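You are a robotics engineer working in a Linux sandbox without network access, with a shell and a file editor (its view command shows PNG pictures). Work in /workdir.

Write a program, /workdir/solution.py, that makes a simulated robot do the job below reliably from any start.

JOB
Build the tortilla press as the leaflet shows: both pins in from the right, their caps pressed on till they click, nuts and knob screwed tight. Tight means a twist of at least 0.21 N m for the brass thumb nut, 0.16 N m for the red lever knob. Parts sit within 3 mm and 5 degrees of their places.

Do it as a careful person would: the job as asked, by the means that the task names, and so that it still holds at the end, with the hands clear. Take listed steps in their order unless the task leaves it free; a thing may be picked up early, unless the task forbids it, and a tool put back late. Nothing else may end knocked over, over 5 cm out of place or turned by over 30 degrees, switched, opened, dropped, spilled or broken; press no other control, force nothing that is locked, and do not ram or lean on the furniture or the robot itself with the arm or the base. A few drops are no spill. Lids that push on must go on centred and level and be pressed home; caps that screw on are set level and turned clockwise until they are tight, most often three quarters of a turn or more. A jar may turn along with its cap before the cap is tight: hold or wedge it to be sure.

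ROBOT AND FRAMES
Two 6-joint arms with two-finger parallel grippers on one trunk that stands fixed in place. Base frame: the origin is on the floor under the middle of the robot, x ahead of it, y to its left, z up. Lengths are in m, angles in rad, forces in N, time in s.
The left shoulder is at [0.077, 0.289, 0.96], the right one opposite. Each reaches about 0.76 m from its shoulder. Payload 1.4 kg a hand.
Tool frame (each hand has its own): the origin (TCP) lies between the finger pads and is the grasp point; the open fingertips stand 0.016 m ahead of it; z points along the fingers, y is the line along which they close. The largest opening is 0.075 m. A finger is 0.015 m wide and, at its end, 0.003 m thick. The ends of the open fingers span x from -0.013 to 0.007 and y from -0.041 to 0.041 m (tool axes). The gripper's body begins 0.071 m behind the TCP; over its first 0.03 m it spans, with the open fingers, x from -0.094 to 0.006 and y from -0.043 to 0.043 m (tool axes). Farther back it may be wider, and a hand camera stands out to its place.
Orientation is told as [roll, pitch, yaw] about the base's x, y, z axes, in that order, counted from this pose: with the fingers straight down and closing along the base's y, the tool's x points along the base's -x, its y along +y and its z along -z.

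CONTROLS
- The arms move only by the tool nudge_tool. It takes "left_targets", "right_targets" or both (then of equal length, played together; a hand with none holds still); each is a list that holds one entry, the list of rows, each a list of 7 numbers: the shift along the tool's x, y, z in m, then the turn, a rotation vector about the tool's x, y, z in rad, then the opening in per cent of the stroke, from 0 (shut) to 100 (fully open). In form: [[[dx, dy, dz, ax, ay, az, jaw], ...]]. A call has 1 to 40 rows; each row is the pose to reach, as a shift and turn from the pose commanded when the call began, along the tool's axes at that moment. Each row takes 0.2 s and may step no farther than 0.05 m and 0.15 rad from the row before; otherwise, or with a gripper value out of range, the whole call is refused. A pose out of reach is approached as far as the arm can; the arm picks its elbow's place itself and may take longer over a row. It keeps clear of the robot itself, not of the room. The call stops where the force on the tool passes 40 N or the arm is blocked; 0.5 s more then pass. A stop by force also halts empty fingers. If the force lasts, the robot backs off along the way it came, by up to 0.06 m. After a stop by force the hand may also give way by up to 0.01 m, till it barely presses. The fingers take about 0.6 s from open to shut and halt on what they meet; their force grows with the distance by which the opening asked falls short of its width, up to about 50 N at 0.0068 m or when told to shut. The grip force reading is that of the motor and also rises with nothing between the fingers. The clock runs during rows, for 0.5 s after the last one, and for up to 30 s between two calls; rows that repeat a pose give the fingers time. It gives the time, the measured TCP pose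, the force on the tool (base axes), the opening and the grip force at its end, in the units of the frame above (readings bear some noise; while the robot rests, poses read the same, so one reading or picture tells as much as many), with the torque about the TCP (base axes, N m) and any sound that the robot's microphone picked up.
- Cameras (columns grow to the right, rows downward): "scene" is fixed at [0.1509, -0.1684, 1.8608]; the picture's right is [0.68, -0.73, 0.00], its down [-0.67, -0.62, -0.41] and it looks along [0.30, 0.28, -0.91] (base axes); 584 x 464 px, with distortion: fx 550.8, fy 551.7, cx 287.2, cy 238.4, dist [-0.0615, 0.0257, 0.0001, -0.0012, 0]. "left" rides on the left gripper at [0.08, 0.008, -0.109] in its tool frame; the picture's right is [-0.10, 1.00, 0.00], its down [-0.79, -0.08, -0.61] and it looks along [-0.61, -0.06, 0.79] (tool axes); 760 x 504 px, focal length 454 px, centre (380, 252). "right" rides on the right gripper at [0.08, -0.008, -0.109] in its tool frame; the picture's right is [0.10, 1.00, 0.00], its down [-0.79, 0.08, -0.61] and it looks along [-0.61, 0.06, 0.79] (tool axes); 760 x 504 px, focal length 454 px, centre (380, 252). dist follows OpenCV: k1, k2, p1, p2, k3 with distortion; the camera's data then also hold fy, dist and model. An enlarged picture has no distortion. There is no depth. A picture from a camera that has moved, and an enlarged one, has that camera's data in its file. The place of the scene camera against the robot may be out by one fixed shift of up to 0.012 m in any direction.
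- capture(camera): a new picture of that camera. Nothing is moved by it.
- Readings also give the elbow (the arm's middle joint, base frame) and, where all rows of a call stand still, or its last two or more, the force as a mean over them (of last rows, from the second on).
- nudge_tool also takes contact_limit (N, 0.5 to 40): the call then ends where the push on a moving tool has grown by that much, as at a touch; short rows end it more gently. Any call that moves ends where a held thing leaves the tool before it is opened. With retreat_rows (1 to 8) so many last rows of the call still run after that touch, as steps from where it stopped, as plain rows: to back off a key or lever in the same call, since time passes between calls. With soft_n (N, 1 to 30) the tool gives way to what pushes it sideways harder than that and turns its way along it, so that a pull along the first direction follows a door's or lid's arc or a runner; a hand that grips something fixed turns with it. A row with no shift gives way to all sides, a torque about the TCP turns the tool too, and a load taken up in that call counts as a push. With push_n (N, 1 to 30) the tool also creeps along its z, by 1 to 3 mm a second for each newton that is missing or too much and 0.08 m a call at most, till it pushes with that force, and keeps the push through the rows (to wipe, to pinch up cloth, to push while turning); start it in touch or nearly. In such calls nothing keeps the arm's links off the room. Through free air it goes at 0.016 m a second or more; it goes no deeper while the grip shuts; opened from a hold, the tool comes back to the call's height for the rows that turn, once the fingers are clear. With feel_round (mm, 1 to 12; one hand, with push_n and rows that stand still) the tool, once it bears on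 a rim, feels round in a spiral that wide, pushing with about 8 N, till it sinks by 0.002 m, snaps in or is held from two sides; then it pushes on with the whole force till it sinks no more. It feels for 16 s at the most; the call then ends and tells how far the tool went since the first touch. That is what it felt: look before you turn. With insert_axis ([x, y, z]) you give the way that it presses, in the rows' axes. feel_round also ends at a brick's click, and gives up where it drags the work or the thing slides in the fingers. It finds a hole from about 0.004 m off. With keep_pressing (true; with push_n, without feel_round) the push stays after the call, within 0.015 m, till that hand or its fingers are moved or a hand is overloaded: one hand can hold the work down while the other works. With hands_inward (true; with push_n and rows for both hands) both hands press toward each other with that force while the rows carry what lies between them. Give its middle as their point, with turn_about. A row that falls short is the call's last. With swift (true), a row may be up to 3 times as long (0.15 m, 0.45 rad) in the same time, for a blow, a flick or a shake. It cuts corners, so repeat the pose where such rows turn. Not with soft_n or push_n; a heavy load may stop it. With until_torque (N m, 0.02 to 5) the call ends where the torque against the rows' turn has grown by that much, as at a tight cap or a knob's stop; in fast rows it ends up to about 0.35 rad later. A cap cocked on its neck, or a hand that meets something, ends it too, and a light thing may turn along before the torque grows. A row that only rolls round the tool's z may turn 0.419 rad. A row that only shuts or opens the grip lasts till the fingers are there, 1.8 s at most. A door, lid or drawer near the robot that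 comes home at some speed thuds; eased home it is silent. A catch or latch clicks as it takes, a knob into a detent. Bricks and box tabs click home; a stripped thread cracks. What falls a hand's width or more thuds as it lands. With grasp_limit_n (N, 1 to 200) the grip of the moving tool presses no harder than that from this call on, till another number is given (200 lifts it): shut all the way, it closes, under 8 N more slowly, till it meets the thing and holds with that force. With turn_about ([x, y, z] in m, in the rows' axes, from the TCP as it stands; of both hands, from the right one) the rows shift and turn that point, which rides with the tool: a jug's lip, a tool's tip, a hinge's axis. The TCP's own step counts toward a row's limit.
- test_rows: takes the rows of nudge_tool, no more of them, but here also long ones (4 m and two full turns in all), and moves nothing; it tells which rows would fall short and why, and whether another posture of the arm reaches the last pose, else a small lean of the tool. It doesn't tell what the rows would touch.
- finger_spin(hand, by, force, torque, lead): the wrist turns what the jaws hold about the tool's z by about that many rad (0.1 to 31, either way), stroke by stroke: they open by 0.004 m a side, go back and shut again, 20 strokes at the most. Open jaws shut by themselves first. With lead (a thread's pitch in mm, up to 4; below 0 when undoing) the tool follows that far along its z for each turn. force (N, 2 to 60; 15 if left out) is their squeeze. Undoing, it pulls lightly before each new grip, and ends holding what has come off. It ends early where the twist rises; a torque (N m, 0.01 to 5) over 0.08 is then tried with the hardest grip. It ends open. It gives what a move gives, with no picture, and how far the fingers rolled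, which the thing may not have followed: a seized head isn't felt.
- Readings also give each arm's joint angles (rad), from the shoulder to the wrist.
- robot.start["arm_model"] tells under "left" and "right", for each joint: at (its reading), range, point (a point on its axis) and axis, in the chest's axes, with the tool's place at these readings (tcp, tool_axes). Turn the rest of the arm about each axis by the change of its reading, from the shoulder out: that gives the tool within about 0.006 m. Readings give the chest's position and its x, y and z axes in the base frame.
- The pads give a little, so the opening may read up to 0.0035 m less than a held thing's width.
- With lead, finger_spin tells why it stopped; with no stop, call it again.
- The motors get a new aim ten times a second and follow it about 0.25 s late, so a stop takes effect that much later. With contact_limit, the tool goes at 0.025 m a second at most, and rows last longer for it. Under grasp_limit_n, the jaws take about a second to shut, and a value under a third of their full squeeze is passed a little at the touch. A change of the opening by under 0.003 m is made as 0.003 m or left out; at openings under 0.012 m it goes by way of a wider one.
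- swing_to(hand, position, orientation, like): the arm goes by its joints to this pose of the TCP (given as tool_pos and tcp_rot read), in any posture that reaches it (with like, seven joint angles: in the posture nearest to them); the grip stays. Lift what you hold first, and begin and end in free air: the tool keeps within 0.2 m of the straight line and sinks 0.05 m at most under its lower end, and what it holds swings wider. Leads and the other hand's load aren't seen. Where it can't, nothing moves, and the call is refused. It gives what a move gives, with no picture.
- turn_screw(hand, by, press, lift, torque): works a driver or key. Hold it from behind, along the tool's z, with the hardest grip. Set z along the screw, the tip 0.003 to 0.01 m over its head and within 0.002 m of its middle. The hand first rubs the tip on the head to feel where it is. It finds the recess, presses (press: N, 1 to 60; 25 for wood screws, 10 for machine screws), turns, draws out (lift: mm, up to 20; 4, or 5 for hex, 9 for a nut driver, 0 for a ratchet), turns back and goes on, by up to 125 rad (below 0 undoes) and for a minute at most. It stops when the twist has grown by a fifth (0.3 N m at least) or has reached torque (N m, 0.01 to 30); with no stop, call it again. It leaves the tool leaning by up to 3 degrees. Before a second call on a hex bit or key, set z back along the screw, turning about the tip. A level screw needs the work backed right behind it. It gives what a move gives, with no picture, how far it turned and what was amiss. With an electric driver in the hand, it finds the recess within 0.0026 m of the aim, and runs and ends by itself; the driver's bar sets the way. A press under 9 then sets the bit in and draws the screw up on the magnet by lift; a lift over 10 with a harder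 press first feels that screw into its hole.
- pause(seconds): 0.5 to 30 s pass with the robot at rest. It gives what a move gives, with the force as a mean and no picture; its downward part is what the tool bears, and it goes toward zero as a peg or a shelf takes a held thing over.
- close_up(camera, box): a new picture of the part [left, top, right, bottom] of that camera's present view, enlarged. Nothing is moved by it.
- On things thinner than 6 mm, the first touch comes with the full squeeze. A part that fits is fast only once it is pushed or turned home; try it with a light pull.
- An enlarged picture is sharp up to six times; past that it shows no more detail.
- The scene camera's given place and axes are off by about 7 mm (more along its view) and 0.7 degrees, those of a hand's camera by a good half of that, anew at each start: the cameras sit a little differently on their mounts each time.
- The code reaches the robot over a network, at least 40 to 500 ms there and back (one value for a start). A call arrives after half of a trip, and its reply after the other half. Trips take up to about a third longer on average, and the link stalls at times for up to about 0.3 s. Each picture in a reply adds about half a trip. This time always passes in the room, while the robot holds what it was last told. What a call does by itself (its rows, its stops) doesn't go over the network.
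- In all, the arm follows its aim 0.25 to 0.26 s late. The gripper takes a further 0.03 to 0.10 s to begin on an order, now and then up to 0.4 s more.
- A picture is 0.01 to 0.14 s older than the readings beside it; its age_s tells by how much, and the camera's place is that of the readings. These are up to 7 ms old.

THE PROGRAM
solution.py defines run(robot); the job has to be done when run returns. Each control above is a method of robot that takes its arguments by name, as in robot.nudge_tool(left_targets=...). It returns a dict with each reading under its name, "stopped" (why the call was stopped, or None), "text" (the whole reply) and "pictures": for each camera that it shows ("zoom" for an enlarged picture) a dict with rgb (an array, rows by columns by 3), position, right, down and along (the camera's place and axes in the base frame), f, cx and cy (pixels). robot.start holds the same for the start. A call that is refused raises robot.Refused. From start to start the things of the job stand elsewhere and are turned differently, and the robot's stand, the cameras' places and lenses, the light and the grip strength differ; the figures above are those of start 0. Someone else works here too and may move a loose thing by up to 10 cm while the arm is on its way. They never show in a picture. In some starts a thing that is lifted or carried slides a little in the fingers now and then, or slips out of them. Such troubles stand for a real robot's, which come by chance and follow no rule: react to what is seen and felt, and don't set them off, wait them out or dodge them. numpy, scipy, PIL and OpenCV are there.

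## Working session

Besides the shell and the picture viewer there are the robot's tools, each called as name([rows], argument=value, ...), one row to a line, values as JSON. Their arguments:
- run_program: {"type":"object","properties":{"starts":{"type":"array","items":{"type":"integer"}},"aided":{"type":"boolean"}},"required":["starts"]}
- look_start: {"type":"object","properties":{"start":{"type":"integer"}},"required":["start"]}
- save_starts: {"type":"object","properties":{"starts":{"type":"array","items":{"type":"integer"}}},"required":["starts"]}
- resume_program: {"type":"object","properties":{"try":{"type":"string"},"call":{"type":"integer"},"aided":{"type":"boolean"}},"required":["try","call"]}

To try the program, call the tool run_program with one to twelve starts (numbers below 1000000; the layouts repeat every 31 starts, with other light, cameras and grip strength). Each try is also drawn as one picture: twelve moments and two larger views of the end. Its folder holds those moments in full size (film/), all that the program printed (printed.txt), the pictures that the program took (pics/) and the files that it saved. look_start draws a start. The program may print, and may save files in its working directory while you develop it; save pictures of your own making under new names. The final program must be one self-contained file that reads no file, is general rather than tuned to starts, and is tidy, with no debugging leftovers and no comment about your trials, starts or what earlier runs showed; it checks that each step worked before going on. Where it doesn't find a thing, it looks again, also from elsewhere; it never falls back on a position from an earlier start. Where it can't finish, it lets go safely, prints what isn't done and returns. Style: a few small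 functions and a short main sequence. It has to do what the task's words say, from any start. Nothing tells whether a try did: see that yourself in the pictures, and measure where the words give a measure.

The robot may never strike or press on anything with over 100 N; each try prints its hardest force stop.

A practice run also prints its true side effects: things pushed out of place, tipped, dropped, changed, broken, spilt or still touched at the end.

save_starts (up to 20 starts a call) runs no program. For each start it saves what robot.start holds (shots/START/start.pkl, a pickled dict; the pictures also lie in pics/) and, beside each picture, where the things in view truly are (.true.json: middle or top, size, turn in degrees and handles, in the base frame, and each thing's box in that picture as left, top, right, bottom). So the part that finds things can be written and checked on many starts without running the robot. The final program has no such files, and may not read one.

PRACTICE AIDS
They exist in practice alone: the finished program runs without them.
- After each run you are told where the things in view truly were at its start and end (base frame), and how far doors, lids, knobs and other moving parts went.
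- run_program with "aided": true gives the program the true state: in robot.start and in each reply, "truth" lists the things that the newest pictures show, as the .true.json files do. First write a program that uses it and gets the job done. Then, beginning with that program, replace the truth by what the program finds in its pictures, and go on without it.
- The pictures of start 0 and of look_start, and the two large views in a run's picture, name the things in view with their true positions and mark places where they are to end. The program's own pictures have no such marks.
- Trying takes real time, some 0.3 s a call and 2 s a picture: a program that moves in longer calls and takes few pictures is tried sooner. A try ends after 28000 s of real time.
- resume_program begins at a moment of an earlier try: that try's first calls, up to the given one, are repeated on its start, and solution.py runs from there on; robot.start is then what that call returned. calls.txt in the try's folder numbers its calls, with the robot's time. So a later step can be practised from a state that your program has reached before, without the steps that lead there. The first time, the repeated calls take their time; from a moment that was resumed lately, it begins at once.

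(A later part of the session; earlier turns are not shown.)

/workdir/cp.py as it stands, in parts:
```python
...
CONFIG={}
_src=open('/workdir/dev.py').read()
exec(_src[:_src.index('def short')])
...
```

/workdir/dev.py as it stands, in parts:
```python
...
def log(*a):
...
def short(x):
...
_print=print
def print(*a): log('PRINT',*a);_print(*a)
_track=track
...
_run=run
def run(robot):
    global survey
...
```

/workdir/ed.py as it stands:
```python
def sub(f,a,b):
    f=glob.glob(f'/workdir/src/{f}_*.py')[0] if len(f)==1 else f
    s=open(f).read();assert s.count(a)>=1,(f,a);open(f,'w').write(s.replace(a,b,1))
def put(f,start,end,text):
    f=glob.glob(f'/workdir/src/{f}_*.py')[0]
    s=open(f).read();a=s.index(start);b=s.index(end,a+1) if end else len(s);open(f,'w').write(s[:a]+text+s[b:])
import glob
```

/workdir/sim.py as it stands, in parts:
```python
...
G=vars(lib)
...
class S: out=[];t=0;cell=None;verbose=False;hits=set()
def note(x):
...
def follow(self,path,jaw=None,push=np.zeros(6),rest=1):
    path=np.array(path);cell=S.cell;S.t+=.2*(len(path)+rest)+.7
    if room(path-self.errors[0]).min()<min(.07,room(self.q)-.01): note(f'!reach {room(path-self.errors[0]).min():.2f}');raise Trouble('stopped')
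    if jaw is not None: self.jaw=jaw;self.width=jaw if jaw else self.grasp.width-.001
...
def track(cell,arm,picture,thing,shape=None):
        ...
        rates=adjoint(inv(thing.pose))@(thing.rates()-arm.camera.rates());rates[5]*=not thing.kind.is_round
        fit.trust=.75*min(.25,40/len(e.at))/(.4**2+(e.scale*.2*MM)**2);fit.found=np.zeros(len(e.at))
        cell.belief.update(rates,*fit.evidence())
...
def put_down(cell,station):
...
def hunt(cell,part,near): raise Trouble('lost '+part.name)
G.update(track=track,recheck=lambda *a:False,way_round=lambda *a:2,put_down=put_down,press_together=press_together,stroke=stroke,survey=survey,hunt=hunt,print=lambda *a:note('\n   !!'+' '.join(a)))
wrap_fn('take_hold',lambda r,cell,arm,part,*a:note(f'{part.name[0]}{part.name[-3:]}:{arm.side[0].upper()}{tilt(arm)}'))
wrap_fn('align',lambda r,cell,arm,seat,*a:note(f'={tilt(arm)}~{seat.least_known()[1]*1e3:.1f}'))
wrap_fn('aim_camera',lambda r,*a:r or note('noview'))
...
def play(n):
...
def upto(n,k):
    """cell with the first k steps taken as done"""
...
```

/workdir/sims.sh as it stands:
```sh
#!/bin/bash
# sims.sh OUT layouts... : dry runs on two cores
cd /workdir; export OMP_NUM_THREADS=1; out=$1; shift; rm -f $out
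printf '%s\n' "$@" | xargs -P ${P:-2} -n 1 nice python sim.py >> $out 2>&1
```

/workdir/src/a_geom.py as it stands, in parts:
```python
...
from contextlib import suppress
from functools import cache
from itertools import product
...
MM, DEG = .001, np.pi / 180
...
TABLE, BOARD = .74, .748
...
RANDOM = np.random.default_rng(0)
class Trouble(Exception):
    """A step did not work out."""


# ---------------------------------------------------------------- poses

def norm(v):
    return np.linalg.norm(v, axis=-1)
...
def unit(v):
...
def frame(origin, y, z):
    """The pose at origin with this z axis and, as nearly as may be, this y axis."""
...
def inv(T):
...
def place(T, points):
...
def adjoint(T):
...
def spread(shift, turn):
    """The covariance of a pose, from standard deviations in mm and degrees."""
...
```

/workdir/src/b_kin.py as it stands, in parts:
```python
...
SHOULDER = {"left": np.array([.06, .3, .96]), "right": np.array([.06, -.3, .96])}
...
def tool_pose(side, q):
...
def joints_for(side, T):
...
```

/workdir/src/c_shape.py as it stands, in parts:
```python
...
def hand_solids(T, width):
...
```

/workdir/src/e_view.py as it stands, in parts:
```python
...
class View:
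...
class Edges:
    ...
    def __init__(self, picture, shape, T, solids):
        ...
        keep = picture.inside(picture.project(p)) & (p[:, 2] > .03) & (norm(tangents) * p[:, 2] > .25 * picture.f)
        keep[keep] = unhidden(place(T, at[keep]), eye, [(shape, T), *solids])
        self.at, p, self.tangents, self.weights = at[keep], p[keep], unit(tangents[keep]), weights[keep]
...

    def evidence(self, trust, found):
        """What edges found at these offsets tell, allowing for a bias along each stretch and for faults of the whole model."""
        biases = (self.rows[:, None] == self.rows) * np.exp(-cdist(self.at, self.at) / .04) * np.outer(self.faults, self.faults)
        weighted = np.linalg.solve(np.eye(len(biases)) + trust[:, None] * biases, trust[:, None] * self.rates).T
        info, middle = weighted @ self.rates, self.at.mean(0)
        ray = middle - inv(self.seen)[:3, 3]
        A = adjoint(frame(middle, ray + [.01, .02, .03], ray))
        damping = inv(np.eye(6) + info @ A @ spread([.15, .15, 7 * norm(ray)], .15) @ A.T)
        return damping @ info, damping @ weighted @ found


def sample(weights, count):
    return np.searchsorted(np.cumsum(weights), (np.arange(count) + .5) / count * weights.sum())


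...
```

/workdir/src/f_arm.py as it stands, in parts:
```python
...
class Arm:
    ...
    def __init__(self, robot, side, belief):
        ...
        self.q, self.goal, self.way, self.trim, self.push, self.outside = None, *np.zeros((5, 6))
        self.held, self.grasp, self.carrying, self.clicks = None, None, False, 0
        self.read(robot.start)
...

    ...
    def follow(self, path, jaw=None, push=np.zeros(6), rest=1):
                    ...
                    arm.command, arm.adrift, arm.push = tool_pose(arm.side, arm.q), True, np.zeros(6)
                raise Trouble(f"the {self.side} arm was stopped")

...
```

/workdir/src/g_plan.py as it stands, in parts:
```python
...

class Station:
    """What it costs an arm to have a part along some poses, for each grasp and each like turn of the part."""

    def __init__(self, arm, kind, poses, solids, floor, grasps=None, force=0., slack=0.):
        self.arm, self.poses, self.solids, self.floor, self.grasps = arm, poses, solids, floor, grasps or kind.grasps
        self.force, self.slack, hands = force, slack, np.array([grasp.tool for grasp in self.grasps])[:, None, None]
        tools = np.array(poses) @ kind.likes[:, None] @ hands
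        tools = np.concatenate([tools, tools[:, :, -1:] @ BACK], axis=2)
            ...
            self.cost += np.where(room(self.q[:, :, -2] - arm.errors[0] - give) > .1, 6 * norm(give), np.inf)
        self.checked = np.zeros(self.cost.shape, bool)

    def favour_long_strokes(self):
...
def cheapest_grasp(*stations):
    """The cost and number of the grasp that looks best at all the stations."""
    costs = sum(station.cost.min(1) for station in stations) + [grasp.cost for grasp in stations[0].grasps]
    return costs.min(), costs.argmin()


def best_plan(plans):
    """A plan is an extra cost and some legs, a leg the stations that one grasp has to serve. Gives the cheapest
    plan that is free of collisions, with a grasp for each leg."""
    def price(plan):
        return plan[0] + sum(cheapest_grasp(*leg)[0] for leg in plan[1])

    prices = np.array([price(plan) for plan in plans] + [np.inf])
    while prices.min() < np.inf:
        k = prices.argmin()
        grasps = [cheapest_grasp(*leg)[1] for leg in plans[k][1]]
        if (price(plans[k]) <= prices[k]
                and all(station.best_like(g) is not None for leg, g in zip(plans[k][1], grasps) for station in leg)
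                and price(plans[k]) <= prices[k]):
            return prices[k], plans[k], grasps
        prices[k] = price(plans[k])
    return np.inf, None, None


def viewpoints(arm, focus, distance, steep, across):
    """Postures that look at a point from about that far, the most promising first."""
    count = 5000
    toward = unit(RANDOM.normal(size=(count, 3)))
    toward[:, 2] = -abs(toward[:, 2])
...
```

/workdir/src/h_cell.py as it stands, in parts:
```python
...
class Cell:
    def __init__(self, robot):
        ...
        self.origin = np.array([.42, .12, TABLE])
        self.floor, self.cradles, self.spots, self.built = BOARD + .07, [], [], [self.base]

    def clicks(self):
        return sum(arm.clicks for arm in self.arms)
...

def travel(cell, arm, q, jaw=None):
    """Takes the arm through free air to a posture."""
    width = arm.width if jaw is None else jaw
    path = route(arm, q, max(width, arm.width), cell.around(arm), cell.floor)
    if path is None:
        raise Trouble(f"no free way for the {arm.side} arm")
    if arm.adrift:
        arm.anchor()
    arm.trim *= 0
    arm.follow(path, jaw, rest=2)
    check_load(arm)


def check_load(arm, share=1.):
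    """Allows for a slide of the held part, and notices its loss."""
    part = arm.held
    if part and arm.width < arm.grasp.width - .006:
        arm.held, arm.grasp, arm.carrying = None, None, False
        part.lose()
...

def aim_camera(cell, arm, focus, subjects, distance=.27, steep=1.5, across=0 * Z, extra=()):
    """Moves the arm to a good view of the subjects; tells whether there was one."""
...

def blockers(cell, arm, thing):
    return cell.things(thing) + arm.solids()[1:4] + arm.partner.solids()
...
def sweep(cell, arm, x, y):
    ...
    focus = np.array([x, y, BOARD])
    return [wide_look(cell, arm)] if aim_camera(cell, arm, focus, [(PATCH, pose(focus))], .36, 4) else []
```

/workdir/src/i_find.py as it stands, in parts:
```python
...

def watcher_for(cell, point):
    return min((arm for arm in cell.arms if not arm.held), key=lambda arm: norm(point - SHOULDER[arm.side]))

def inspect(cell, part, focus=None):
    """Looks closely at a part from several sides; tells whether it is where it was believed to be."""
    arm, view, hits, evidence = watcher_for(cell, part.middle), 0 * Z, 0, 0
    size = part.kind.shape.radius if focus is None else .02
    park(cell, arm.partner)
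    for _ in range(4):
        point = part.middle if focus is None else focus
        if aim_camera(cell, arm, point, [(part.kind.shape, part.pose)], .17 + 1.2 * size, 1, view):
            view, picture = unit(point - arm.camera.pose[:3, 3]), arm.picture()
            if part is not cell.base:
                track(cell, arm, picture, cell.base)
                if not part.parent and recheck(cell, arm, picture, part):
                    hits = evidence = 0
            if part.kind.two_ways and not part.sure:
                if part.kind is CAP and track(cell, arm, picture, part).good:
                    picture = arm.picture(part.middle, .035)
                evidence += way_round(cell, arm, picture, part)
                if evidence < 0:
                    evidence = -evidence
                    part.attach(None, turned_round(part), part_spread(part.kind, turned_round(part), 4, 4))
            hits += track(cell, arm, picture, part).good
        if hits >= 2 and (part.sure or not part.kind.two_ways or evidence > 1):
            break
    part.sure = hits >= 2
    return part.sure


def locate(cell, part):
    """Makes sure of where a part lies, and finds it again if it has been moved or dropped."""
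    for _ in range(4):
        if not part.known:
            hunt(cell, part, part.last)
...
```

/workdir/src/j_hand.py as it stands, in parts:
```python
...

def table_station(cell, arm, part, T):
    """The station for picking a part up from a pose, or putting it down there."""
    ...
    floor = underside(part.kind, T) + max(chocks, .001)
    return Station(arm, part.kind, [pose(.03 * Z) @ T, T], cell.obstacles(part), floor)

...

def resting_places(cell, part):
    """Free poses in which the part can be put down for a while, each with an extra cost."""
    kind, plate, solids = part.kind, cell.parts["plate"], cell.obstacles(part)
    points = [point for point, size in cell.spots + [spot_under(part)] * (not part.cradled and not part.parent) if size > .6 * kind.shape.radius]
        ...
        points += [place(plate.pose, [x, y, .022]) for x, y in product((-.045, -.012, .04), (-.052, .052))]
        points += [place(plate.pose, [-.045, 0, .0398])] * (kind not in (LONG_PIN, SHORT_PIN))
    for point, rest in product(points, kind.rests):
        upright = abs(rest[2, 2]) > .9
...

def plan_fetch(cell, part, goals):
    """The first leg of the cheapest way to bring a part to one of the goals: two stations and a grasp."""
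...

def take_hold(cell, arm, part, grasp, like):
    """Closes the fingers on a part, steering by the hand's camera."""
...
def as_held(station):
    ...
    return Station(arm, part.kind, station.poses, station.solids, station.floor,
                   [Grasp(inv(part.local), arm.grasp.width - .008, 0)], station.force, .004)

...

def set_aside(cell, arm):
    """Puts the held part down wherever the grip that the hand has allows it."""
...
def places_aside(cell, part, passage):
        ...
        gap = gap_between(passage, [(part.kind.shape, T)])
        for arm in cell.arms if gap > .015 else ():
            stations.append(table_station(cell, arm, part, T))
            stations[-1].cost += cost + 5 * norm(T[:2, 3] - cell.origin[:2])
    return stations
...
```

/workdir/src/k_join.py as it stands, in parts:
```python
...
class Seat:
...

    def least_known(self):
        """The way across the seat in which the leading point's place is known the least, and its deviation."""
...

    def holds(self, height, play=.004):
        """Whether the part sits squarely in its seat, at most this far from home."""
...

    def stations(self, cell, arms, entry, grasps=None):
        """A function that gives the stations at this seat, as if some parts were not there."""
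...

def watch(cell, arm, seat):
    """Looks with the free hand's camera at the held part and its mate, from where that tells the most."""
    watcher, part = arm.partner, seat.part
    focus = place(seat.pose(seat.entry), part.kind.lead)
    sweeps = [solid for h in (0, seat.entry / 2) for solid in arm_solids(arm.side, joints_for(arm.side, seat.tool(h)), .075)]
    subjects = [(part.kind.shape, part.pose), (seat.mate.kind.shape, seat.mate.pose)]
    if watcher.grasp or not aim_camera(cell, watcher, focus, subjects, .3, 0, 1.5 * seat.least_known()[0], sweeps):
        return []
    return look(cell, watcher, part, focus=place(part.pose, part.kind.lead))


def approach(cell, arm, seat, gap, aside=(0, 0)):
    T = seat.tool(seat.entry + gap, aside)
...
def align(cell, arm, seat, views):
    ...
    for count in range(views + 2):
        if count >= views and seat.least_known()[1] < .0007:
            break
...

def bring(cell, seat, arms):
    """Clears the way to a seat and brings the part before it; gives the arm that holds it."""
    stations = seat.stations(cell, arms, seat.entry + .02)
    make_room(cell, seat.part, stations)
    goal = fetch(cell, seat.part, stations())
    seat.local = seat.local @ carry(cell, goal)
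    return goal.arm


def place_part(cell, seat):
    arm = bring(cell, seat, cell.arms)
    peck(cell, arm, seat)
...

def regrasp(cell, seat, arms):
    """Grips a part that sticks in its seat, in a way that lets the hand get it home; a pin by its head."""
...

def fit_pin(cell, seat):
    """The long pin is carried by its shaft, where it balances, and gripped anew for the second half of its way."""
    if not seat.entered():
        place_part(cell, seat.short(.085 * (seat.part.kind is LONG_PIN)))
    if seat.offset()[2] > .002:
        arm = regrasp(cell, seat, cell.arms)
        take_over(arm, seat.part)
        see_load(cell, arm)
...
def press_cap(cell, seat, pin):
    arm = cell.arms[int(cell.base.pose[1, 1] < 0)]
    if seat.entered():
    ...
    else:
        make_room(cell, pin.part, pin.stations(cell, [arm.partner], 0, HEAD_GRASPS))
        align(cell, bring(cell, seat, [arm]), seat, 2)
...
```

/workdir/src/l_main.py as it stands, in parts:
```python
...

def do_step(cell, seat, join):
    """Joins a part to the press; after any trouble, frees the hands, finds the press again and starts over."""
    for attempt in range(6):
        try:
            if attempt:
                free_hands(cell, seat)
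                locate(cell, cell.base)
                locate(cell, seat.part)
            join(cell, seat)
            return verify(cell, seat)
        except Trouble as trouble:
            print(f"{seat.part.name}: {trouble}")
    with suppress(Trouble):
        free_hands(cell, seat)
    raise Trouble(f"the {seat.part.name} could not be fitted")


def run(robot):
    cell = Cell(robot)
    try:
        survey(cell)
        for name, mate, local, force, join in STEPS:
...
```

```bash
cd /workdir && cat > /tmp/e1.py <<'EOF'
import sys;sys.path.insert(0,'/workdir')
from ed import *
put('e','    def evidence(self, trust, found):','def sample(','''    def evidence(self, trust, found):
        """What edges found at these offsets tell, allowing for a bias along each stretch and for faults of the whole model."""
        at, rows, faults, rates, trust, found = (a[trust > 0] for a in (self.at, self.rows, self.faults, self.rates, trust, found))
        biases = (rows[:, None] == rows) * np.exp(-cdist(at, at) / .04) * np.outer(faults, faults)
        weighted = np.linalg.solve(np.eye(len(at)) + trust[:, None] * biases, trust[:, None] * rates).T
        info, middle = weighted @ rates, at.sum(0) / max(len(at), 1)
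        ray = middle - inv(self.seen)[:3, 3]
        A = adjoint(frame(middle, ray + [.01, .02, .03], ray))
        damping = inv(np.eye(6) + info @ A @ spread([.15, .15, 7 * norm(ray)], .15) @ A.T)
        return damping @ info, damping @ weighted @ found


''')
put('g','def viewpoints(',None,'''def viewpoints(arm, focus, distance, steep=0., across=0 * Z):
    """Postures that look at a point from about that far, with their cameras and merits, the promising ones mostly first."""
    count = 6000
    toward = unit(RANDOM.normal(size=(count, 3)))
    toward[:, 2] = -abs(toward[:, 2])
    far = distance * RANDOM.uniform(.75, 1.7, count)
    cameras = frame(focus - toward * far[:, None], RANDOM.normal(size=(count, 3)), toward) @ pose(turn=-.22 * X)
    q = joints_for(arm.side, cameras @ inv(arm.camera.local))
    merit = steep * -toward[:, 2] - abs(far / distance - 1) - .5 * norm((q - arm.joints) * SWEEP) - 3 * (toward @ across) ** 2
    keep = np.flatnonzero((room(q - arm.errors[0]) > .2) & (toward[:, 2] < -.25))
    keep = keep[np.argsort(RANDOM.normal(-merit[keep], .5))]
    return zip(q[keep], cameras[keep], merit[keep])


def showing(shape, T, focus, reach):
    """Rates a view by how much of a shape it shows near a point."""
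    def rate(view, solids):
        near = [norm(place(T, at) - focus) < reach for at in (Edges(view, shape, T, solids).at, shape.at)]
        return 5 * np.sqrt(near[0].sum() / (near[1].sum() + 1))
    return rate
''')
put('h','def aim_camera(','def blockers(','''def aim_camera(cell, arm, views, rate, extra=()):
    """Moves the arm to the best of some views that is free; tells whether there was one."""
    solids, rated = cell.around(arm) + list(extra), []
    for q, camera, merit in views:
        if len(rated) < 70 and (clearance(arm, q, arm.width, solids, cell.floor, arm.held) > [.025, .06]).all():
            rated.append((merit + rate(View(camera), solids + hand_solids(tool_pose(arm.side, q), arm.width)[1:]), q))
    for _, q in sorted(rated, key=lambda view: -view[0])[:4]:
        if route(arm, q, arm.width, cell.around(arm), cell.floor) is not None:
            travel(cell, arm, q)
            return True
    return False


''')
sub('h','''    return [wide_look(cell, arm)] if aim_camera(cell, arm, focus, [(PATCH, pose(focus))], .36, 4) else []''',
'''    aimed = aim_camera(cell, arm, viewpoints(arm, focus, .36, 4), showing(PATCH, pose(focus), focus, .17))
    return [wide_look(cell, arm)] if aimed else []''')
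put('h','def travel(','def check_load(','''def travel(cell, arm, q, jaw=None):
    """Takes the arm through free air to a posture, by another way if it falls short on the first."""
    for last_try in (False, False, True):
        path = route(arm, q, max(jaw or 0, arm.width), cell.around(arm), cell.floor)
        if arm.adrift:
            arm.anchor()
        arm.trim *= 0
        try:
            if path is None:
                raise Trouble(f"no free way for the {arm.side} arm")
            arm.follow(path, jaw, rest=2)
            return check_load(arm)
        except Blocked:
            if last_try or arm.reply["stopped"]:
                raise


''') if 0 else None
put('i','def watcher_for(','def locate(','''def inspect(cell, part, focus=None):
    """Looks closely at a part from several sides; tells whether it is where it was believed to be."""
    arms = sorted((arm for arm in cell.arms if not arm.held), key=lambda arm: norm(part.middle - SHOULDER[arm.side]))
    view, hits, evidence, size = 0 * Z, 0, 0, part.kind.shape.radius if focus is None else .02
    for _ in range(5):
        arm, point = arms[0], part.middle if focus is None else focus
        park(cell, arm.partner)
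        if not aim_camera(cell, arm, viewpoints(arm, point, .17 + 1.2 * size, 1, view),
                          showing(part.kind.shape, part.pose, point, .1 + .4 * size)):
            arms.reverse()
            continue
        view, picture = unit(point - arm.camera.pose[:3, 3]), arm.picture()
        if part is not cell.base:
            track(cell, arm, picture, cell.base)
            if not part.parent and recheck(cell, arm, picture, part):
                hits = evidence = 0
        if part.kind.two_ways and not part.sure:
            if part.kind is CAP and track(cell, arm, picture, part).good:
                picture = arm.picture(part.middle, .035)
            evidence += way_round(cell, arm, picture, part)
            if evidence < 0:
                evidence = -evidence
                part.attach(None, turned_round(part), part_spread(part.kind, turned_round(part), 4, 4))
        hits += track(cell, arm, picture, part).good
        if hits >= 2 and (part.sure or not part.kind.two_ways or evidence > 1):
            break
    part.sure = hits >= 2
    return part.sure


''')
put('k','    def least_known(','    def holds(','''    def doubt(self, view=None, solids=()):
        """How far across the seat the leading point may be off: as it is, or after a picture from a view."""
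        things, axes = (self.part, self.mate), frame(place(self.part.pose, self.part.kind.lead), *self.pose()[:3, 1:3].T)
        rates = np.concatenate([adjoint(inv(axes)) @ thing.rates() for thing in things])
        cov = rates @ self.part.belief.cov @ rates.T + np.tile(spread(3, 1), (2, 2))
        for thing, rows in zip(things, np.split(np.eye(12), 2)) if view else ():
            edges, rows = Edges(view, thing.kind.shape, thing.pose, solids), adjoint(inv(thing.pose) @ axes) @ rows
            info, _ = edges.evidence(edges.trust * (norm(place(thing.pose, edges.at) - axes[:3, 3]) < .1), edges.trust)
            cov = cov @ inv(np.eye(12) + rows.T @ info @ rows @ cov)
        apart = np.eye(2, 12) - np.eye(2, 12, 6)
        return np.sqrt(np.linalg.eigvalsh(apart @ cov @ apart.T)[1])

''')
put('k','def watch(','def approach(','''def watch(cell, arm, seat):
    """Looks with the free hand's camera at the held part and its mate, from where that tells the most."""
    watcher, part = arm.partner, seat.part
    focus = place(part.pose, part.kind.lead)
    sweeps = [solid for h in (0, seat.entry / 2) for solid in arm_solids(arm.side, joints_for(arm.side, seat.tool(h)), .075)]
    if watcher.grasp or not aim_camera(cell, watcher, viewpoints(watcher, focus, .3),
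                                       lambda view, solids: -8 * np.log(seat.doubt(view, solids[len(sweeps):])), sweeps):
        return []
    return look(cell, watcher, part, focus=focus)


''')
sub('k','seat.least_known()[1] < .0007','seat.doubt() < .0007')
sub('h','solids, rated = cell.around(arm) + list(extra), []','solids, rated = cell.around(arm), []')
sub('h','clearance(arm, q, arm.width, solids, cell.floor, arm.held) > [.025','clearance(arm, q, arm.width, [*solids, *shunned], cell.floor, arm.held) > [.025')
sub('h','def aim_camera(cell, arm, views, rate, extra=()):','def aim_camera(cell, arm, views, rate, shunned=()):')
sub('k','seat.doubt(view, solids[len(sweeps):])','seat.doubt(view, solids)')
sub('e','unhidden(place(T, at[keep]), eye, [(shape, T), *solids])','unhidden(place(T, at[keep]), eye, [(shape, T), *solids])')
# --- pins go in with the arm on their side
sub('k','''def place_part(cell, seat):
    arm = bring(cell, seat, cell.arms)''','''def place_part(cell, seat, arms=None):
    arm = bring(cell, seat, arms or cell.arms)''')
sub('k','''    if not seat.entered():
        place_part(cell, seat.short(.085 * (seat.part.kind is LONG_PIN)))
    if seat.offset()[2] > .002:
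        arm = regrasp(cell, seat, cell.arms)
''','''    arm = cell.left_of_press().partner
    if not seat.entered():
        place_part(cell, seat.short(.085 * (seat.part.kind is LONG_PIN)), [arm])
    if seat.offset()[2] > .002:
        regrasp(cell, seat, [arm])
''')
sub('k','arm = cell.arms[int(cell.base.pose[1, 1] < 0)]','arm = cell.left_of_press()')
sub('h','''    def clicks(self):''','''    def left_of_press(self):
        return self.arms[int(self.base.pose[1, 1] < 0)]

    def clicks(self):''')
sub('j','''    for point, rest in product(points, kind.rests):''','''    if cell.parts["fork"] not in cell.built and kind.shape.radius < .04:
        points += [place(cell.base.pose, [-.108, y, .0303]) for y in (-.03, 0, .03)]
    for point, rest in product(points, kind.rests):''')
sub('/workdir/sim.py','seat.least_known()[1]*1e3','seat.doubt()*1e3')
sub('/workdir/sim.py','fit.trust=.75*min(.25,40/len(e.at))/(.4**2+(e.scale*.2*MM)**2)','fit.trust=.75*e.trust')
EOF
python /tmp/e1.py && grep -n "watcher_for\|least_known\|best_views" -r src dev.py sim.py; (./sims.sh /tmp/s1 0 6 2 9; cat /tmp/s1)
```

```text
6 FAIL cpu19 t334 pate:L30 =30~0.5 | 
   !!long pin: no grasp brings the fork to its place 
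   !!long pin: no grasp brings the fork to its place 
   !!long pin: no grasp brings the fork to its place 
   !!long pin: no grasp brings the fork to its place 
   !!long pin: no grasp brings the fork to its place 
   !!long pin: no grasp brings the fork to its place 
   !!Stopped: the long pin could not be fitted. Not done: long pin, first cap, block, fork, first nut, second nut, lever, short pin, second cap, knob
0 FAIL cpu20 t362 pate:L30 >30@14,245,34 pate:L30 =30~0.3 | 
   !!long pin: no grasp brings the fork to its place 
   !!long pin: no grasp brings the fork to its place 
   !!long pin: no grasp brings the fork to its place 
   !!long pin: no grasp brings the fork to its place 
   !!long pin: no grasp brings the fork to its place 
   !!long pin: no grasp brings the fork to its place 
   !!Stopped: the long pin could not be fitted. Not done: long pin, first cap, block, fork, first nut, second nut, lever, short pin, second cap, knob
9 FAIL cpu25 t334 pate:L30 =30~0.4 | fork:L60 >60@-44,0,117 lpin:R30 =52~0.5 lpin:R60 | fcap:R15 >33@-109,0,39 fcap:L45 
   !!first cap: no free way for the left arm 
   !!first cap: no free way for the left arm 
   !!first cap: no free way for the left arm 
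   !!first cap: no free way for the left arm 
   !!first cap: no free way for the left arm 
   !!first cap: no free way for the left arm 
   !!Stopped: the first cap could not be fitted. Not done: first cap, block, fork, first nut, second nut, lever, short pin, second cap, knob
2 FAIL cpu71 t744 pate:L45 =45~0.4 | fork:R60 >60@-45,-1,117 lpin:R30 =52~0.5 lpin:R52 | fcap:R30 >30@-109,0,39 fcap:L45 =52~0.3 lpin:R60 =52~0.3 brace60 | fork:L30 >30@-42,185,55 bock:L45 =45~0.2 | fork:L30 =30~0.2 | fnut:L45 =45~0.2 
   !!first nut: no free way for the left arm 
   !!first nut: no free way for the left arm 
   !!first nut: no free way for the left arm 
   !!first nut: no free way for the left arm 
   !!first nut: no free way for the left arm 
   !!first nut: no free way for the left arm 
   !!Stopped: the first nut could not be fitted. Not done: first nut, second nut, lever, short pin, second cap, knob
```

```bash
cd /workdir && cat > /tmp/d1.py <<'EOF'
import sys;sys.path.insert(0,'/workdir')
from sim import *
cell,seat=upto(6,1)
arm=cell.left_of_press().partner
st=seat.short(.085).stations(cell,[arm],seat.short(.085).entry+.02)
blocking,passage=in_the_way(cell,seat.part,st)
print([b.name for b in blocking], cell.base.pose[:3,3], cell.parts['fork'].pose[:3,3])
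fork=cell.parts['fork']
for a in cell.arms:
    s=table_station(cell,a,fork,fork.pose)
    print(a.side,[(g,round(np.degrees(np.arccos(-(fork.pose@s.grasps[g].tool)[2,2]))),round(s.grasps[g].width*1e3)) for g in range(len(s.grasps)) if s.best_like(g) is not None])
for cost,T in resting_places(cell,fork):
    gap=gap_between(passage,[(fork.kind.shape,T)])
    r=[]
    for a in cell.arms:
        s=table_station(cell,a,fork,T);s0=table_station(cell,a,fork,fork.pose)
        r.append(best_plan([(0,[[s0,s]])])[0])
    if min(r)<np.inf: print((inv(cell.base.pose)@T)[:3,3].round(3),np.round(np.degrees(np.arctan2(*(inv(cell.base.pose)@T)[1::-1,0]))),round(gap,3),r)
EOF
OMP_NUM_THREADS=1 python /tmp/d1.py
```

```text
['fork'] [0.5405 0.1729 0.7403] [ 0.655  -0.07    0.7484]
left []
right [(0, 60, 60), (1, 60, 60), (2, 60, 60), (3, 60, 60), (4, 60, 60), (10, 45, 60), (11, 45, 60), (12, 45, 60), (13, 45, 60), (14, 45, 60)]
[ 0.119 -0.241  0.008] 0.0 -0.006 [inf, np.float64(1.1616874216132431)]
[ 0.119 -0.241  0.008] 30.0 -0.007 [inf, np.float64(1.141053182118867)]
[ 0.119 -0.276  0.008] 0.0 -0.004 [inf, np.float64(1.1300385327359956)]
[ 0.12  -0.276  0.008] 30.0 -0.007 [inf, np.float64(1.1269023030384506)]
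[ 0.118 -0.206  0.008] 0.0 -0.007 [inf, np.float64(1.2171441398757594)]
[ 0.079 -0.241  0.008] 0.0 -0.007 [inf, np.float64(1.1078215572238364)]
[ 0.079 -0.276  0.008] 0.0 -0.007 [inf, np.float64(1.0936100405471303)]
[ 0.078 -0.207  0.008] 0.0 -0.007 [inf, np.float64(1.1334745689235015)]
[-0.011 -0.053  0.052] 90.0 0.011 [inf, np.float64(1.624202910086838)]
[-0.045 -0.001  0.07 ] 30.0 0.01 [inf, np.float64(1.194473658490293)]
```

```bash
cd /workdir && python - <<'EOF'
from PIL import Image
import glob
ims=[Image.open(glob.glob(f'shots/{s}/pics/*scene.png')[0]) for s in (6,0,1,9)]
w,h=ims[0].size
M=Image.new('RGB',(2*w,2*h))
for i,im in enumerate(ims): M.paste(im,((i%2)*w,(i//2)*h))
M.save('/tmp/m.png')
import json
for s in (6,0,1,9):
    T=json.load(open(glob.glob(f'shots/{s}/pics/*scene.true.json')[0]))
    def things_of(t,T):
        if isinstance(t,dict):
            if 'name' in t: T.append(t)
            else:
                for v in t.values(): things_of(v,T)
        elif isinstance(t,list):
            for v in t: things_of(v,T)
        return T
    T=things_of(T,[])
    b=[t for t in T if t['name']=='press base'][0]['centre']
    print(s,b,[(t['name'],[round(a-c,3) for a,c in zip(t['centre'][:2],b)],t['size'],t['yaw']) for t in T if 'board' in t['name'] or 'table' in t['name'] or 'tray' in t['name'] or 'mat' in t['name']], sorted({t['name'] for t in T}))
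EOF
```

```text
6 [0.532, 0.173, 0.772] [('black prep board', [0.018, -0.253], [0.26, 0.31, 0.023], -90.0)] ['black prep board', 'brass thumb nut', 'green peg', 'lever fork', 'long pin', 'pink peg', 'press base', 'press lever', 'pressing plate', 'pressure block', 'red lever knob', 'red peg', 'red pin cap', 'short pin']
0 [0.536, 0.133, 0.772] [('black prep board', [0.012, -0.269], [0.26, 0.31, 0.023], -92.0), ('blue prep board', [0.014, 0.267], [0.28, 0.31, 0.008], -90.0)] ['black prep board', 'blue prep board', 'brass thumb nut', 'green peg', 'lever fork', 'long pin', 'press base', 'press lever', 'pressing plate', 'pressure block', 'red lever knob', 'red peg', 'red pin cap', 'short pin']
1 [0.455, 0.063, 0.772] [('blue prep board', [-0.019, 0.29], [0.28, 0.31, 0.008], -89.0), ('black prep board', [-0.005, -0.243], [0.26, 0.31, 0.023], -90.0)] ['black prep board', 'blue prep board', 'brass thumb nut', 'lever fork', 'long pin', 'press base', 'press lever', 'pressing plate', 'pressure block', 'red lever knob', 'red peg', 'red pin cap', 'short pin']
9 [0.51, 0.159, 0.772] [('blue prep board', [-0.012, 0.269], [0.28, 0.31, 0.008], -89.0), ('black prep board', [-0.01, -0.289], [0.26, 0.31, 0.023], -90.0)] ['black prep board', 'blue prep board', 'brass thumb nut', 'green peg', 'lever fork', 'long pin', 'press base', 'press lever', 'pressing plate', 'pressure block', 'red lever knob', 'red peg', 'red pin cap', 'short pin']
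```

View /tmp/m.png

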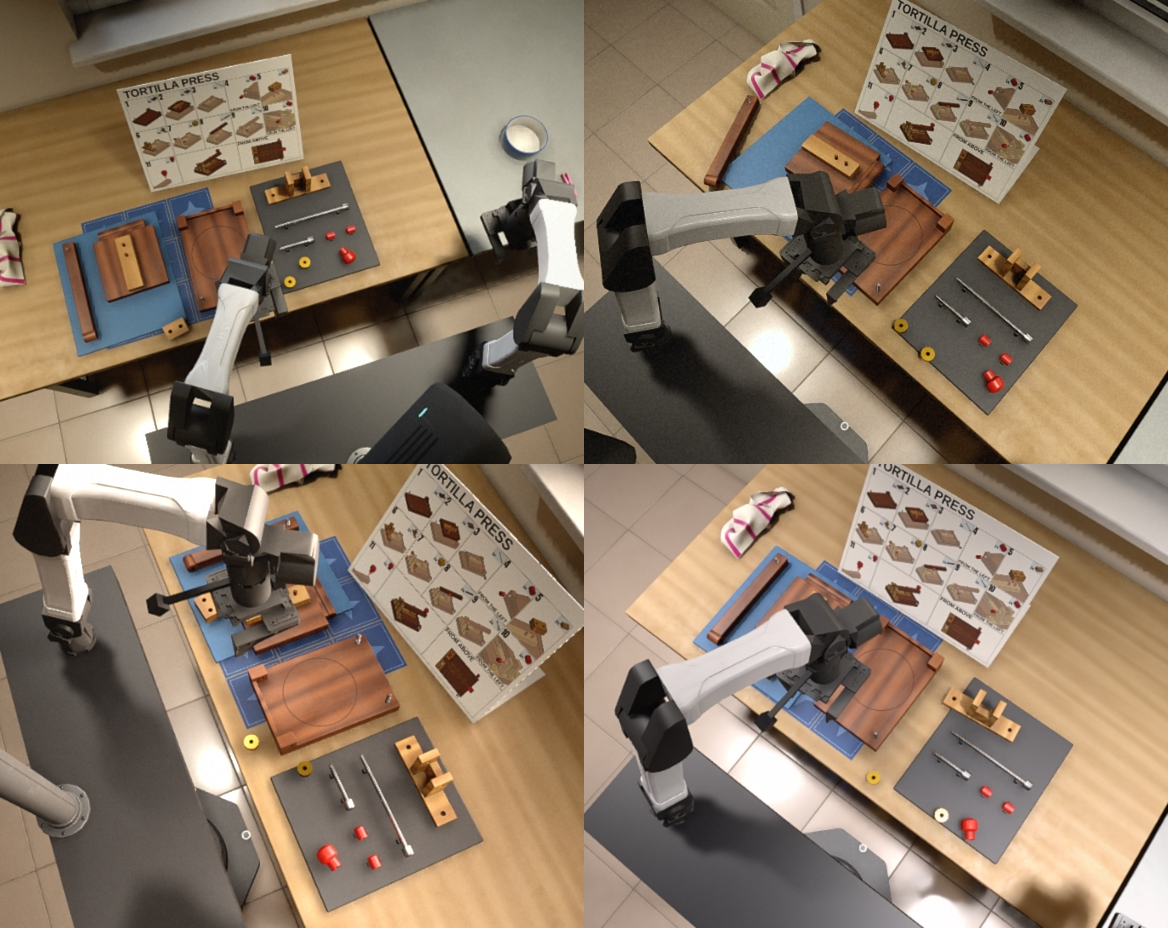

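```bash
cd /workdir && cat > /tmp/e1.py <<'EOF'
import sys;sys.path.insert(0,'/workdir')
from ed import *
sub('j','''        for arm in cell.arms if gap > .015 else ():
            stations.append(table_station(cell, arm, part, T))
            stations[-1].cost += cost + 5 * norm(T[:2, 3] - cell.origin[:2])''','''        for arm in cell.arms if gap > .008 else ():
            stations.append(table_station(cell, arm, part, T))
            stations[-1].cost += cost + 5 * norm(T[:2, 3] - cell.origin[:2]) + 200 * max(.02 - gap, 0)''')
sub('j','''[place(plate.pose, [-.045, 0, .0398])] * (kind not in (LONG_PIN, SHORT_PIN))''','''[place(plate.pose, [x, 0, .0398]) for x in (-.056, -.04) if kind not in (LONG_PIN, SHORT_PIN)]''')
EOF
python /tmp/e1.py
cat > /tmp/d2.py <<'EOF'
import sys;sys.path.insert(0,'/workdir')
from sim import *
import sim
_route=G['route']
def route(arm,goal,width,solids,floor):
    r=_route(arm,goal,width,solids,floor)
    if r is None:
        f=sys._getframe(1);names=[]
        while f and len(names)<5: names.append(f.f_code.co_name);f=f.f_back
        if 'aim_camera' not in names[:1]:
            np.set_printoptions(precision=3,suppress=True)
            print('NOROUTE',arm.side,names,'from',arm.joints,arm.pose[:3,3],'to',goal,tool_pose(arm.side,goal)[:3,3],'gaps',clearance(arm,np.array([arm.joints,goal]),width,solids,floor,arm.held).ravel(),'partner',arm.partner.joints,arm.partner.pose[:3,3])
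            for end in (arm.joints,goal):
                ways=detours(arm,end);print((clearance(arm,ways,width,solids,floor,arm.held)>[.018,.07]).all(1).astype(int))
            print(' '.join(S.out));sys.exit()
    return r
G['route']=route
print(play(int(sys.argv[1])))
EOF
export OMP_NUM_THREADS=1; python /tmp/d2.py 9 & python /tmp/d2.py 2; wait
```

```text
NOROUTE left ['travel', 'take_hold', 'g', 'regrasp', 'screw_on'] from [-0.259  0.368  0.547 -1.529 -0.525 -0.618] [0.446 0.134 0.84 ] to [-0.702  0.352  0.886 -2.161  0.594  0.4  ] [0.416 0.102 0.83 ] gaps [0.023 0.075 0.014 0.034] partner [-0.7 -0.1  0.  -0.3  0.   0. ] [ 0.278 -0.483  1.068]
[1 1 0 1 1 0 1 1 1 1 1 0 1 1 1 1 1 1 1 1 1 1 1 1 1 0 1 1 1 1 1 1 1 1 1 1]
[0 0 1 0 0 1 1 0 0 1 0 1 1 0 0 1 1 1 1 0 0 1 0 0 1 0 1 0 0 0 1 1 0 0 0]
pate:L45 =45~0.4 | fork:R60 >60@-40,-1,117 lpin:R30 =52~0.5 lpin:R52 | fcap:R30 >30@-109,0,39 fcap:L45 =52~0.3 lpin:R60 =52~0.3 brace60 | fork:L30 >30@-42,185,55 bock:L45 =45~0.2 | fork:L30 =30~0.2 | fnut:L45 =45~0.2
9 FAIL cpu65 t481 pate:L30 =30~0.4 | fork:R60 >60@-56,1,117 lpin:R30 =52~0.6 lpin:R60 | 
   !!first cap: no grasp brings the first cap to its place 
   !!first cap: no grasp brings the first cap to its place 
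   !!first cap: no grasp brings the first cap to its place 
   !!first cap: no grasp brings the first cap to its place 
   !!first cap: no grasp brings the first cap to its place 
   !!first cap: no grasp brings the first cap to its place 
   !!Stopped: the first cap could not be fitted. Not done: first cap, block, fork, first nut, second nut, lever, short pin, second cap, knob
```

```bash
cd /workdir && cat > /tmp/e1.py <<'EOF'
import sys;sys.path.insert(0,'/workdir')
from ed import *
# ---- route with a second, closer try
put('g','def route(','class Station','''def route(arm, goal, width, solids, floor, care=1.):
    """A short path of joint angles that keeps clear of everything, or None. Near its ends it may keep less clear."""
    def gaps(q):
        return clearance(arm, q, width, solids, floor, arm.held)

    def need(end, far):
        return np.minimum(gaps(end) - .002 + care * np.outer(far, [.1, .35]), care * np.array([.018, .07]))

    @cache
    def free(a, b):
        path, far = eased([a, b], .03)
        least = np.minimum(need(a, far), need(b, far[-1] - far))
        return all((gaps(path[k::3]) > least[k::3]).all() for k in (1, 2, 0))

    def ways_from(end):
        ways = detours(arm, end)
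        return map(tuple, [end, *ways[(gaps(ways) > need(end, norm((ways - end) * SWEEP))).all(1)]])

    tracks = product([tuple(arm.joints)], ways_from(arm.joints), ways_from(goal), [tuple(goal)])
    for corners in sorted(tracks, key=lambda corners: norm(np.diff(corners, axis=0) * SWEEP).sum()):
        if free(*corners[:2]) and free(*corners[2:]) and free(*corners[1:3]):
            return eased(corners, .045)[0][1:]


''')
put('h','def travel(','def check_load(','''def travel(cell, arm, q, jaw=None):
    """Takes the arm through free air to a posture; closer past things if need be, and anew if it falls short."""
    for care in (1, .5, .3, .2):
        path = route(arm, q, max(jaw or 0, arm.width), cell.around(arm), cell.floor, care)
        if path is not None:
            if arm.adrift:
                arm.anchor()
            arm.trim *= 0
            with suppress(FellShort):
                arm.follow(path, jaw, rest=2)
                return check_load(arm)
    raise Trouble(f"no free way for the {arm.side} arm")


''')
sub('a','''    """A step did not work out."""
''','''    """A step did not work out."""


class FellShort(Trouble):
    """An arm could not reach as far as it was told."""
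''')
sub('f','''raise Trouble(f"the {self.side} arm was stopped")''','''raise (Trouble if self.reply["stopped"] else FellShort)(f"the {self.side} arm was stopped")''')
put('g','def best_plan(','def viewpoints(','''def best_plan(plans):
    """A plan is an extra cost and some legs, a leg the stations that one grasp has to serve. Gives the price of the
    cheapest plan that is free of collisions, and its legs, each with the number of its grasp."""
    def price(plan):
        return plan[0] + sum(cheapest_grasp(*leg)[0] for leg in plan[1])

    prices = np.array([price(plan) for plan in plans] + [np.inf])
    while prices.min() < np.inf:
        k = prices.argmin()
        legs = [(leg, cheapest_grasp(*leg)[1]) for leg in plans[k][1]]
        if (price(plans[k]) <= prices[k] and all(station.best_like(g) is not None for leg, g in legs for station in leg)
                and price(plans[k]) <= prices[k]):
            return prices[k], legs
        prices[k] = price(plans[k])
    return np.inf, []


def best_station(stations):
    return best_plan([(0, [[station]]) for station in stations])[1]


''')
sub('j','''def table_station(cell, arm, part, T):''','''def table_station(cell, arm, part, T, *ignored):''')
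sub('j','''cell.obstacles(part), floor)''','''cell.obstacles(part, *ignored), floor)''')
sub('j','''def resting_places(cell, part):''','''def resting_places(cell, part, *ignored):''')
sub('j','''cell.parts["plate"], cell.obstacles(part)''','''cell.parts["plate"], cell.obstacles(part, *ignored)''')
put('j','def plan_fetch(','def take_hold(','''def plan_fetch(cell, part, goals, *ignored):
    """The legs of the cheapest way to bring a part to one of the goals, as if some other parts were not there."""
    starts = [table_station(cell, arm, part, part.pose, *ignored) for arm in cell.arms]
    plans = [(0, [[start, goal]]) for start in starts for goal in goals if start.arm is goal.arm]
    if best_plan(plans)[0] > 7 and len(goals) <= 2:
        for cost, T in resting_places(cell, part, *ignored):
            rests = {arm: table_station(cell, arm, part, T, *ignored) for arm in cell.arms}
            plans += [(cost + 1, [[start, rests[start.arm]], [rests[goal.arm], goal]]) for start in starts for goal in goals]
    return best_plan(plans)[1]


''')
put('j','def set_aside(',None,'''def places_aside(cell, arms, part, passage=()):
    """The stations for putting a part down clear of a passage."""
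    stations = []
    for cost, T in resting_places(cell, part):
        gap = gap_between(passage, [(part.kind.shape, T)]) if passage else 1
        for arm in arms if gap > .008 else ():
            stations.append(table_station(cell, arm, part, T))
            stations[-1].extra = cost + 5 * norm(T[:2, 3] - cell.origin[:2]) + 200 * max(.02 - gap, 0)
    return stations


def set_aside(cell, arm):
    """Puts the held part down wherever the grip that the hand has allows it."""
    legs = best_station([as_held(station) for station in places_aside(cell, [arm], arm.held)])
    if not legs:
        raise Trouble(f"there is no place to put the {arm.held.name} down")
    park(cell, arm.partner)
    put_down(cell, legs[0][0][0])


def swept(part, legs):
    """The solids of a part and of the hand round it, all along the stations of a plan."""
    for station, g in ((station, g) for leg, g in legs for station in leg):
        yield from ((part.kind.shape, T) for T in station.poses)
        yield from (solid for q in station.q[g, station.best_like(g)] for solid in arm_solids(station.arm.side, q, .04)[:4])


def make_room(cell, part, poses, plan):
    """Puts aside the loose parts that stand in the way of a part or a plan for it. If there were none, gives the plan."""
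    loose = {other: [(other.kind.shape, other.pose)] for other in cell.parts.values()
             if other.known and not other.parent and other not in (cell.base, part)}
    blocking = [other for other in loose if gap_between([(part.kind.shape, T) for T in poses], loose[other]) < .005]
    perched = [other for other in loose if other in blocking or underside(other.kind, other.pose) > BOARD + .015]
    for ignored in dict.fromkeys(map(tuple, (blocking, perched, loose))):
        if legs := plan(*ignored):
            break
    else:
        raise Trouble(f"no grasp brings the {part.name} to its place")
    cell.passage += swept(part, legs)
    blocking = [other for other in ignored if gap_between(list(swept(part, legs)), loose[other]) < .02]
    for other in blocking:
        put_down(cell, fetch(cell, other, lambda: plan_fetch(cell, other, places_aside(cell, cell.arms, other, cell.passage))))
        cell.passage.append((other.kind.shape, other.pose))
    return None if blocking else legs


def fetch(cell, part, plan):
    """Takes a part up for the last leg of a plan, which is made anew after each leg; gives the station where that ends."""
    for _ in range(5):
        locate(cell, part)
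        if legs := plan():
            (start, end), g = legs[0]
            pick_up(cell, part, start, g)
            if len(legs) == 1:
                return end
            put_down(cell, end)
        elif legs is not None:
            break
    raise Trouble(f"the {part.name} could not be brought to another place")
''')
sub('j','''        cell.passage.append((other.kind.shape, other.pose))
''','')
sub('j','''station.force, .004)''','''station.force, .004, station.extra)''')
sub('j','''            stations.append(table_station(cell, arm, part, T))
            stations[-1].extra = cost''','''            stations.append(table_station(cell, arm, part, T))
            stations[-1].extra = cost''')
sub('g','grasps=None, force=0., slack=0.):','grasps=None, force=0., slack=0., extra=0.):')
sub('g','''        self.force, self.slack, hands = force, slack, np.array([grasp.tool for grasp in self.grasps])[:, None, None]
''','''        self.force, self.slack, self.extra = force, slack, extra
        hands = np.array([grasp.tool for grasp in self.grasps])[:, None, None]
''')
sub('g','''costs = sum(station.cost.min(1) for station in stations) +''','''costs = sum(station.cost.min(1) + station.extra for station in stations) +''')
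sub('g','''        self.checked = np.zeros(self.cost.shape, bool)
''','''        self.cost += arm.whim * RANDOM.random((len(self.grasps), 1))
        self.checked = np.zeros(self.cost.shape, bool)
''')
sub('f','''self.held, self.grasp, self.carrying, self.clicks = None, None, False, 0''','''self.held, self.grasp, self.carrying, self.clicks, self.whim = None, None, False, 0, 0''')
sub('h','''self.floor, self.cradles, self.spots, self.built = BOARD + .07, [], [], [self.base]''','''self.floor, self.cradles, self.spots, self.passage, self.built = BOARD + .07, [], [], [], [self.base]''')
put('k','    def stations(self, cell','def watch(','''    def way(self, height):
        return [self.pose(h) for h in np.linspace(height, 0, 3 + int(height / .07))]

    def stations(self, cell, arms, height, grasps=None, *ignored):
        """The stations for taking the part home from a height, as if some other parts were not there."""
        return [Station(arm, self.part.kind, self.way(height), cell.obstacles(self.part, *ignored), BOARD + .003, grasps, self.force)
                for arm in arms]


''')
put('k','def bring(','def place_part(','''def bring(cell, seat, arms):
    """Clears the way to a seat and brings the part before it; gives the arm that holds it."""
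    def plan(*ignored):
        return plan_fetch(cell, seat.part, seat.stations(cell, arms, seat.entry + .02, None, *ignored), *ignored)

    goal = fetch(cell, seat.part, lambda: make_room(cell, seat.part, seat.way(seat.entry + .02), plan))
    seat.local = seat.local @ carry(cell, goal)
    return goal.arm


''')
put('k','def regrasp(','def fit_pin(','''def plan_regrasp(cell, seat, arms, *ignored):
    """How to grip a part that sticks in its seat, so that the hand can get it home; a pin by its head."""
    seat.match()
    stations = seat.stations(cell, arms, max(seat.offset()[2], 0), HEAD_GRASPS if seat.part.kind is LONG_PIN else None, *ignored)
    for station in stations if seat.part.kind.torque else ():
        station.favour_long_strokes()
    return best_station(stations)


def room_to_regrasp(cell, seat, arms):
    return make_room(cell, seat.part, [seat.part.pose], partial(plan_regrasp, cell, seat, arms))


def regrasp(cell, seat, arms):
    """Grips a part in its seat, after making room if both hands are free; gives the arm that does."""
    legs = not any(arm.grasp for arm in cell.arms) and room_to_regrasp(cell, seat, arms) or plan_regrasp(cell, seat, arms)
    if not legs:
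        raise Trouble(f"the {seat.part.name} is out of reach")
    ((station,), g), = legs
    take_hold(cell, station.arm, seat.part, station.grasps[g], seat.part.kind.likes[station.best_like(g)])
    return station.arm


''')
sub('k','make_room(cell, pin.part, pin.stations(cell, [arm.partner], 0, HEAD_GRASPS))','room_to_regrasp(cell, pin, [arm.partner])')
sub('a','from functools import cache','from functools import cache, partial')
put('l','def do_step(','def run(','''def do_step(cell, seat, join):
    """Joins a part to the press; after any trouble, frees the hands, finds the press again and starts over, ever more differently."""
    for attempt in range(7):
        cell.passage = []
        for arm in cell.arms:
            arm.whim = min(max(attempt - 1, 0), 2)
        try:
            if attempt:
                free_hands(cell, seat)
                locate(cell, cell.base)
                locate(cell, seat.part)
            join(cell, seat)
            return verify(cell, seat)
        except Exception as trouble:
            print(f"{seat.part.name}: {trouble}")
    with suppress(Trouble):
        free_hands(cell, seat)
    raise Trouble(f"the {seat.part.name} could not be fitted")


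''')
sub('/workdir/sim.py',"print=lambda *a:note('\\n   !!'+' '.join(a))","print=lambda *a:note('\\n   !!'+' '.join(a)+('' if isinstance(sys.exc_info()[1],Trouble) else traceback.format_exc()[-600:]))")
sub('/workdir/sim.py',"raise Trouble('stopped')","raise FellShort('stopped')")
sub('/workdir/dev.py',"def print(*a): log('PRINT',*a);_print(*a)","def print(*a): log('PRINT',*a,'' if isinstance(sys.exc_info()[1],Trouble) else traceback.format_exc());_print(*a)")
EOF
python /tmp/e1.py;  (./sims.sh /tmp/s1 0 6 2 9; cat /tmp/s1)
```

```text
6 OK cpu107 t1897 pate:L30 =30~0.4 | fork:R60 >60@-56,-1,117 lpin:R30 =52~0.6 lpin:R60 | fork:L30 >30@47,259,55 fcap:R30 >33@-108,-29,39 fcap:L15 =33~0.5 lpin:R60 =33~0.5 brace60 | bock:L15 =15~0.2 | fork:L30 =30~0.2 | fnut:L30 =30~0.2 fnut:L15 sw1.6 | snut:R30 =30~0.2 snut:R45 sw2.1 | lver:L30 =30~0.3 | spin:R45 =47~0.4 | scap:R0 >0@-121,-149,17 scap:L0 =0~0.3 spin:R76 =0~0.3 brace76 | knob:L25 =75~0.3 knob:L45 sw1.4 |
0 OK cpu119 t1944 pate:L30 >30@14,245,34 pate:L30 =30~0.3 | fork:R60 >60@-57,-1,117 lpin:R30 =52~0.6 lpin:R60 | fork:L30 >30@-30,284,55 fcap:R30 >41@-108,1,39 fcap:L15 =33~0.7 lpin:R60 =33~0.6 brace60 | bock:L30 =30~0.2 | fork:L15 =15~0.2 | fnut:L30 =30~0.2 fnut:L45 sw1.8 | snut:R30 =30~0.2 snut:R45 sw2.2 | lver:L30 =30~0.3 | spin:R45 =47~0.4 | scap:R0 >15@-134,-154,17 scap:L30 =30~0.4 spin:R76 =30~0.3 brace76 | knob:R25 =75~0.3 knob:L45 sw1.0 |
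2 OK cpu111 t1953 pate:L45 =45~0.4 | fork:R60 >60@-57,-1,117 lpin:R30 =52~0.5 lpin:R52 | fcap:R30 >33@-109,30,39 fcap:L45 =52~0.4 lpin:R60 =52~0.4 brace60 | fork:L45 >45@-4,185,55 bock:L45 =45~0.2 | fork:L30 =30~0.2 | fnut:L45 =45~0.2 fnut:L60 sw2.1 | snut:R30 =30~0.3 snut:R45 sw2.2 | lver:L30 =30~0.3 | spin:R45 =47~0.3 | scap:R30 >30@-119,-125,9 scap:L45 =45~0.3 spin:R75 =45~0.3 brace75 | knob:R25 =75~0.3 knob:L75 sw0.7 |
9 OK cpu108 t1884 pate:L30 =30~0.4 | fork:L60 >60@-39,0,117 lpin:R30 =52~0.4 lpin:R60 | fcap:R15 >21@-109,-30,39 fcap:L45 =47~0.5 lpin:R60 =47~0.5 brace60 | fork:L30 >30@-23,191,55 bock:L15 =15~0.2 | fork:L15 =15~0.2 | fnut:L30 =30~0.3 fnut:L15 sw1.6 | snut:R30 =30~0.2 snut:R45 sw2.2 | lver:L30 =30~0.3 | spin:R45 =47~0.4 | scap:R0 >15@-180,-114,9 scap:L0 =0~0.3 spin:R76 =0~0.3 brace76 | knob:L25 =75~0.3 knob:L45 sw1.7 |
```

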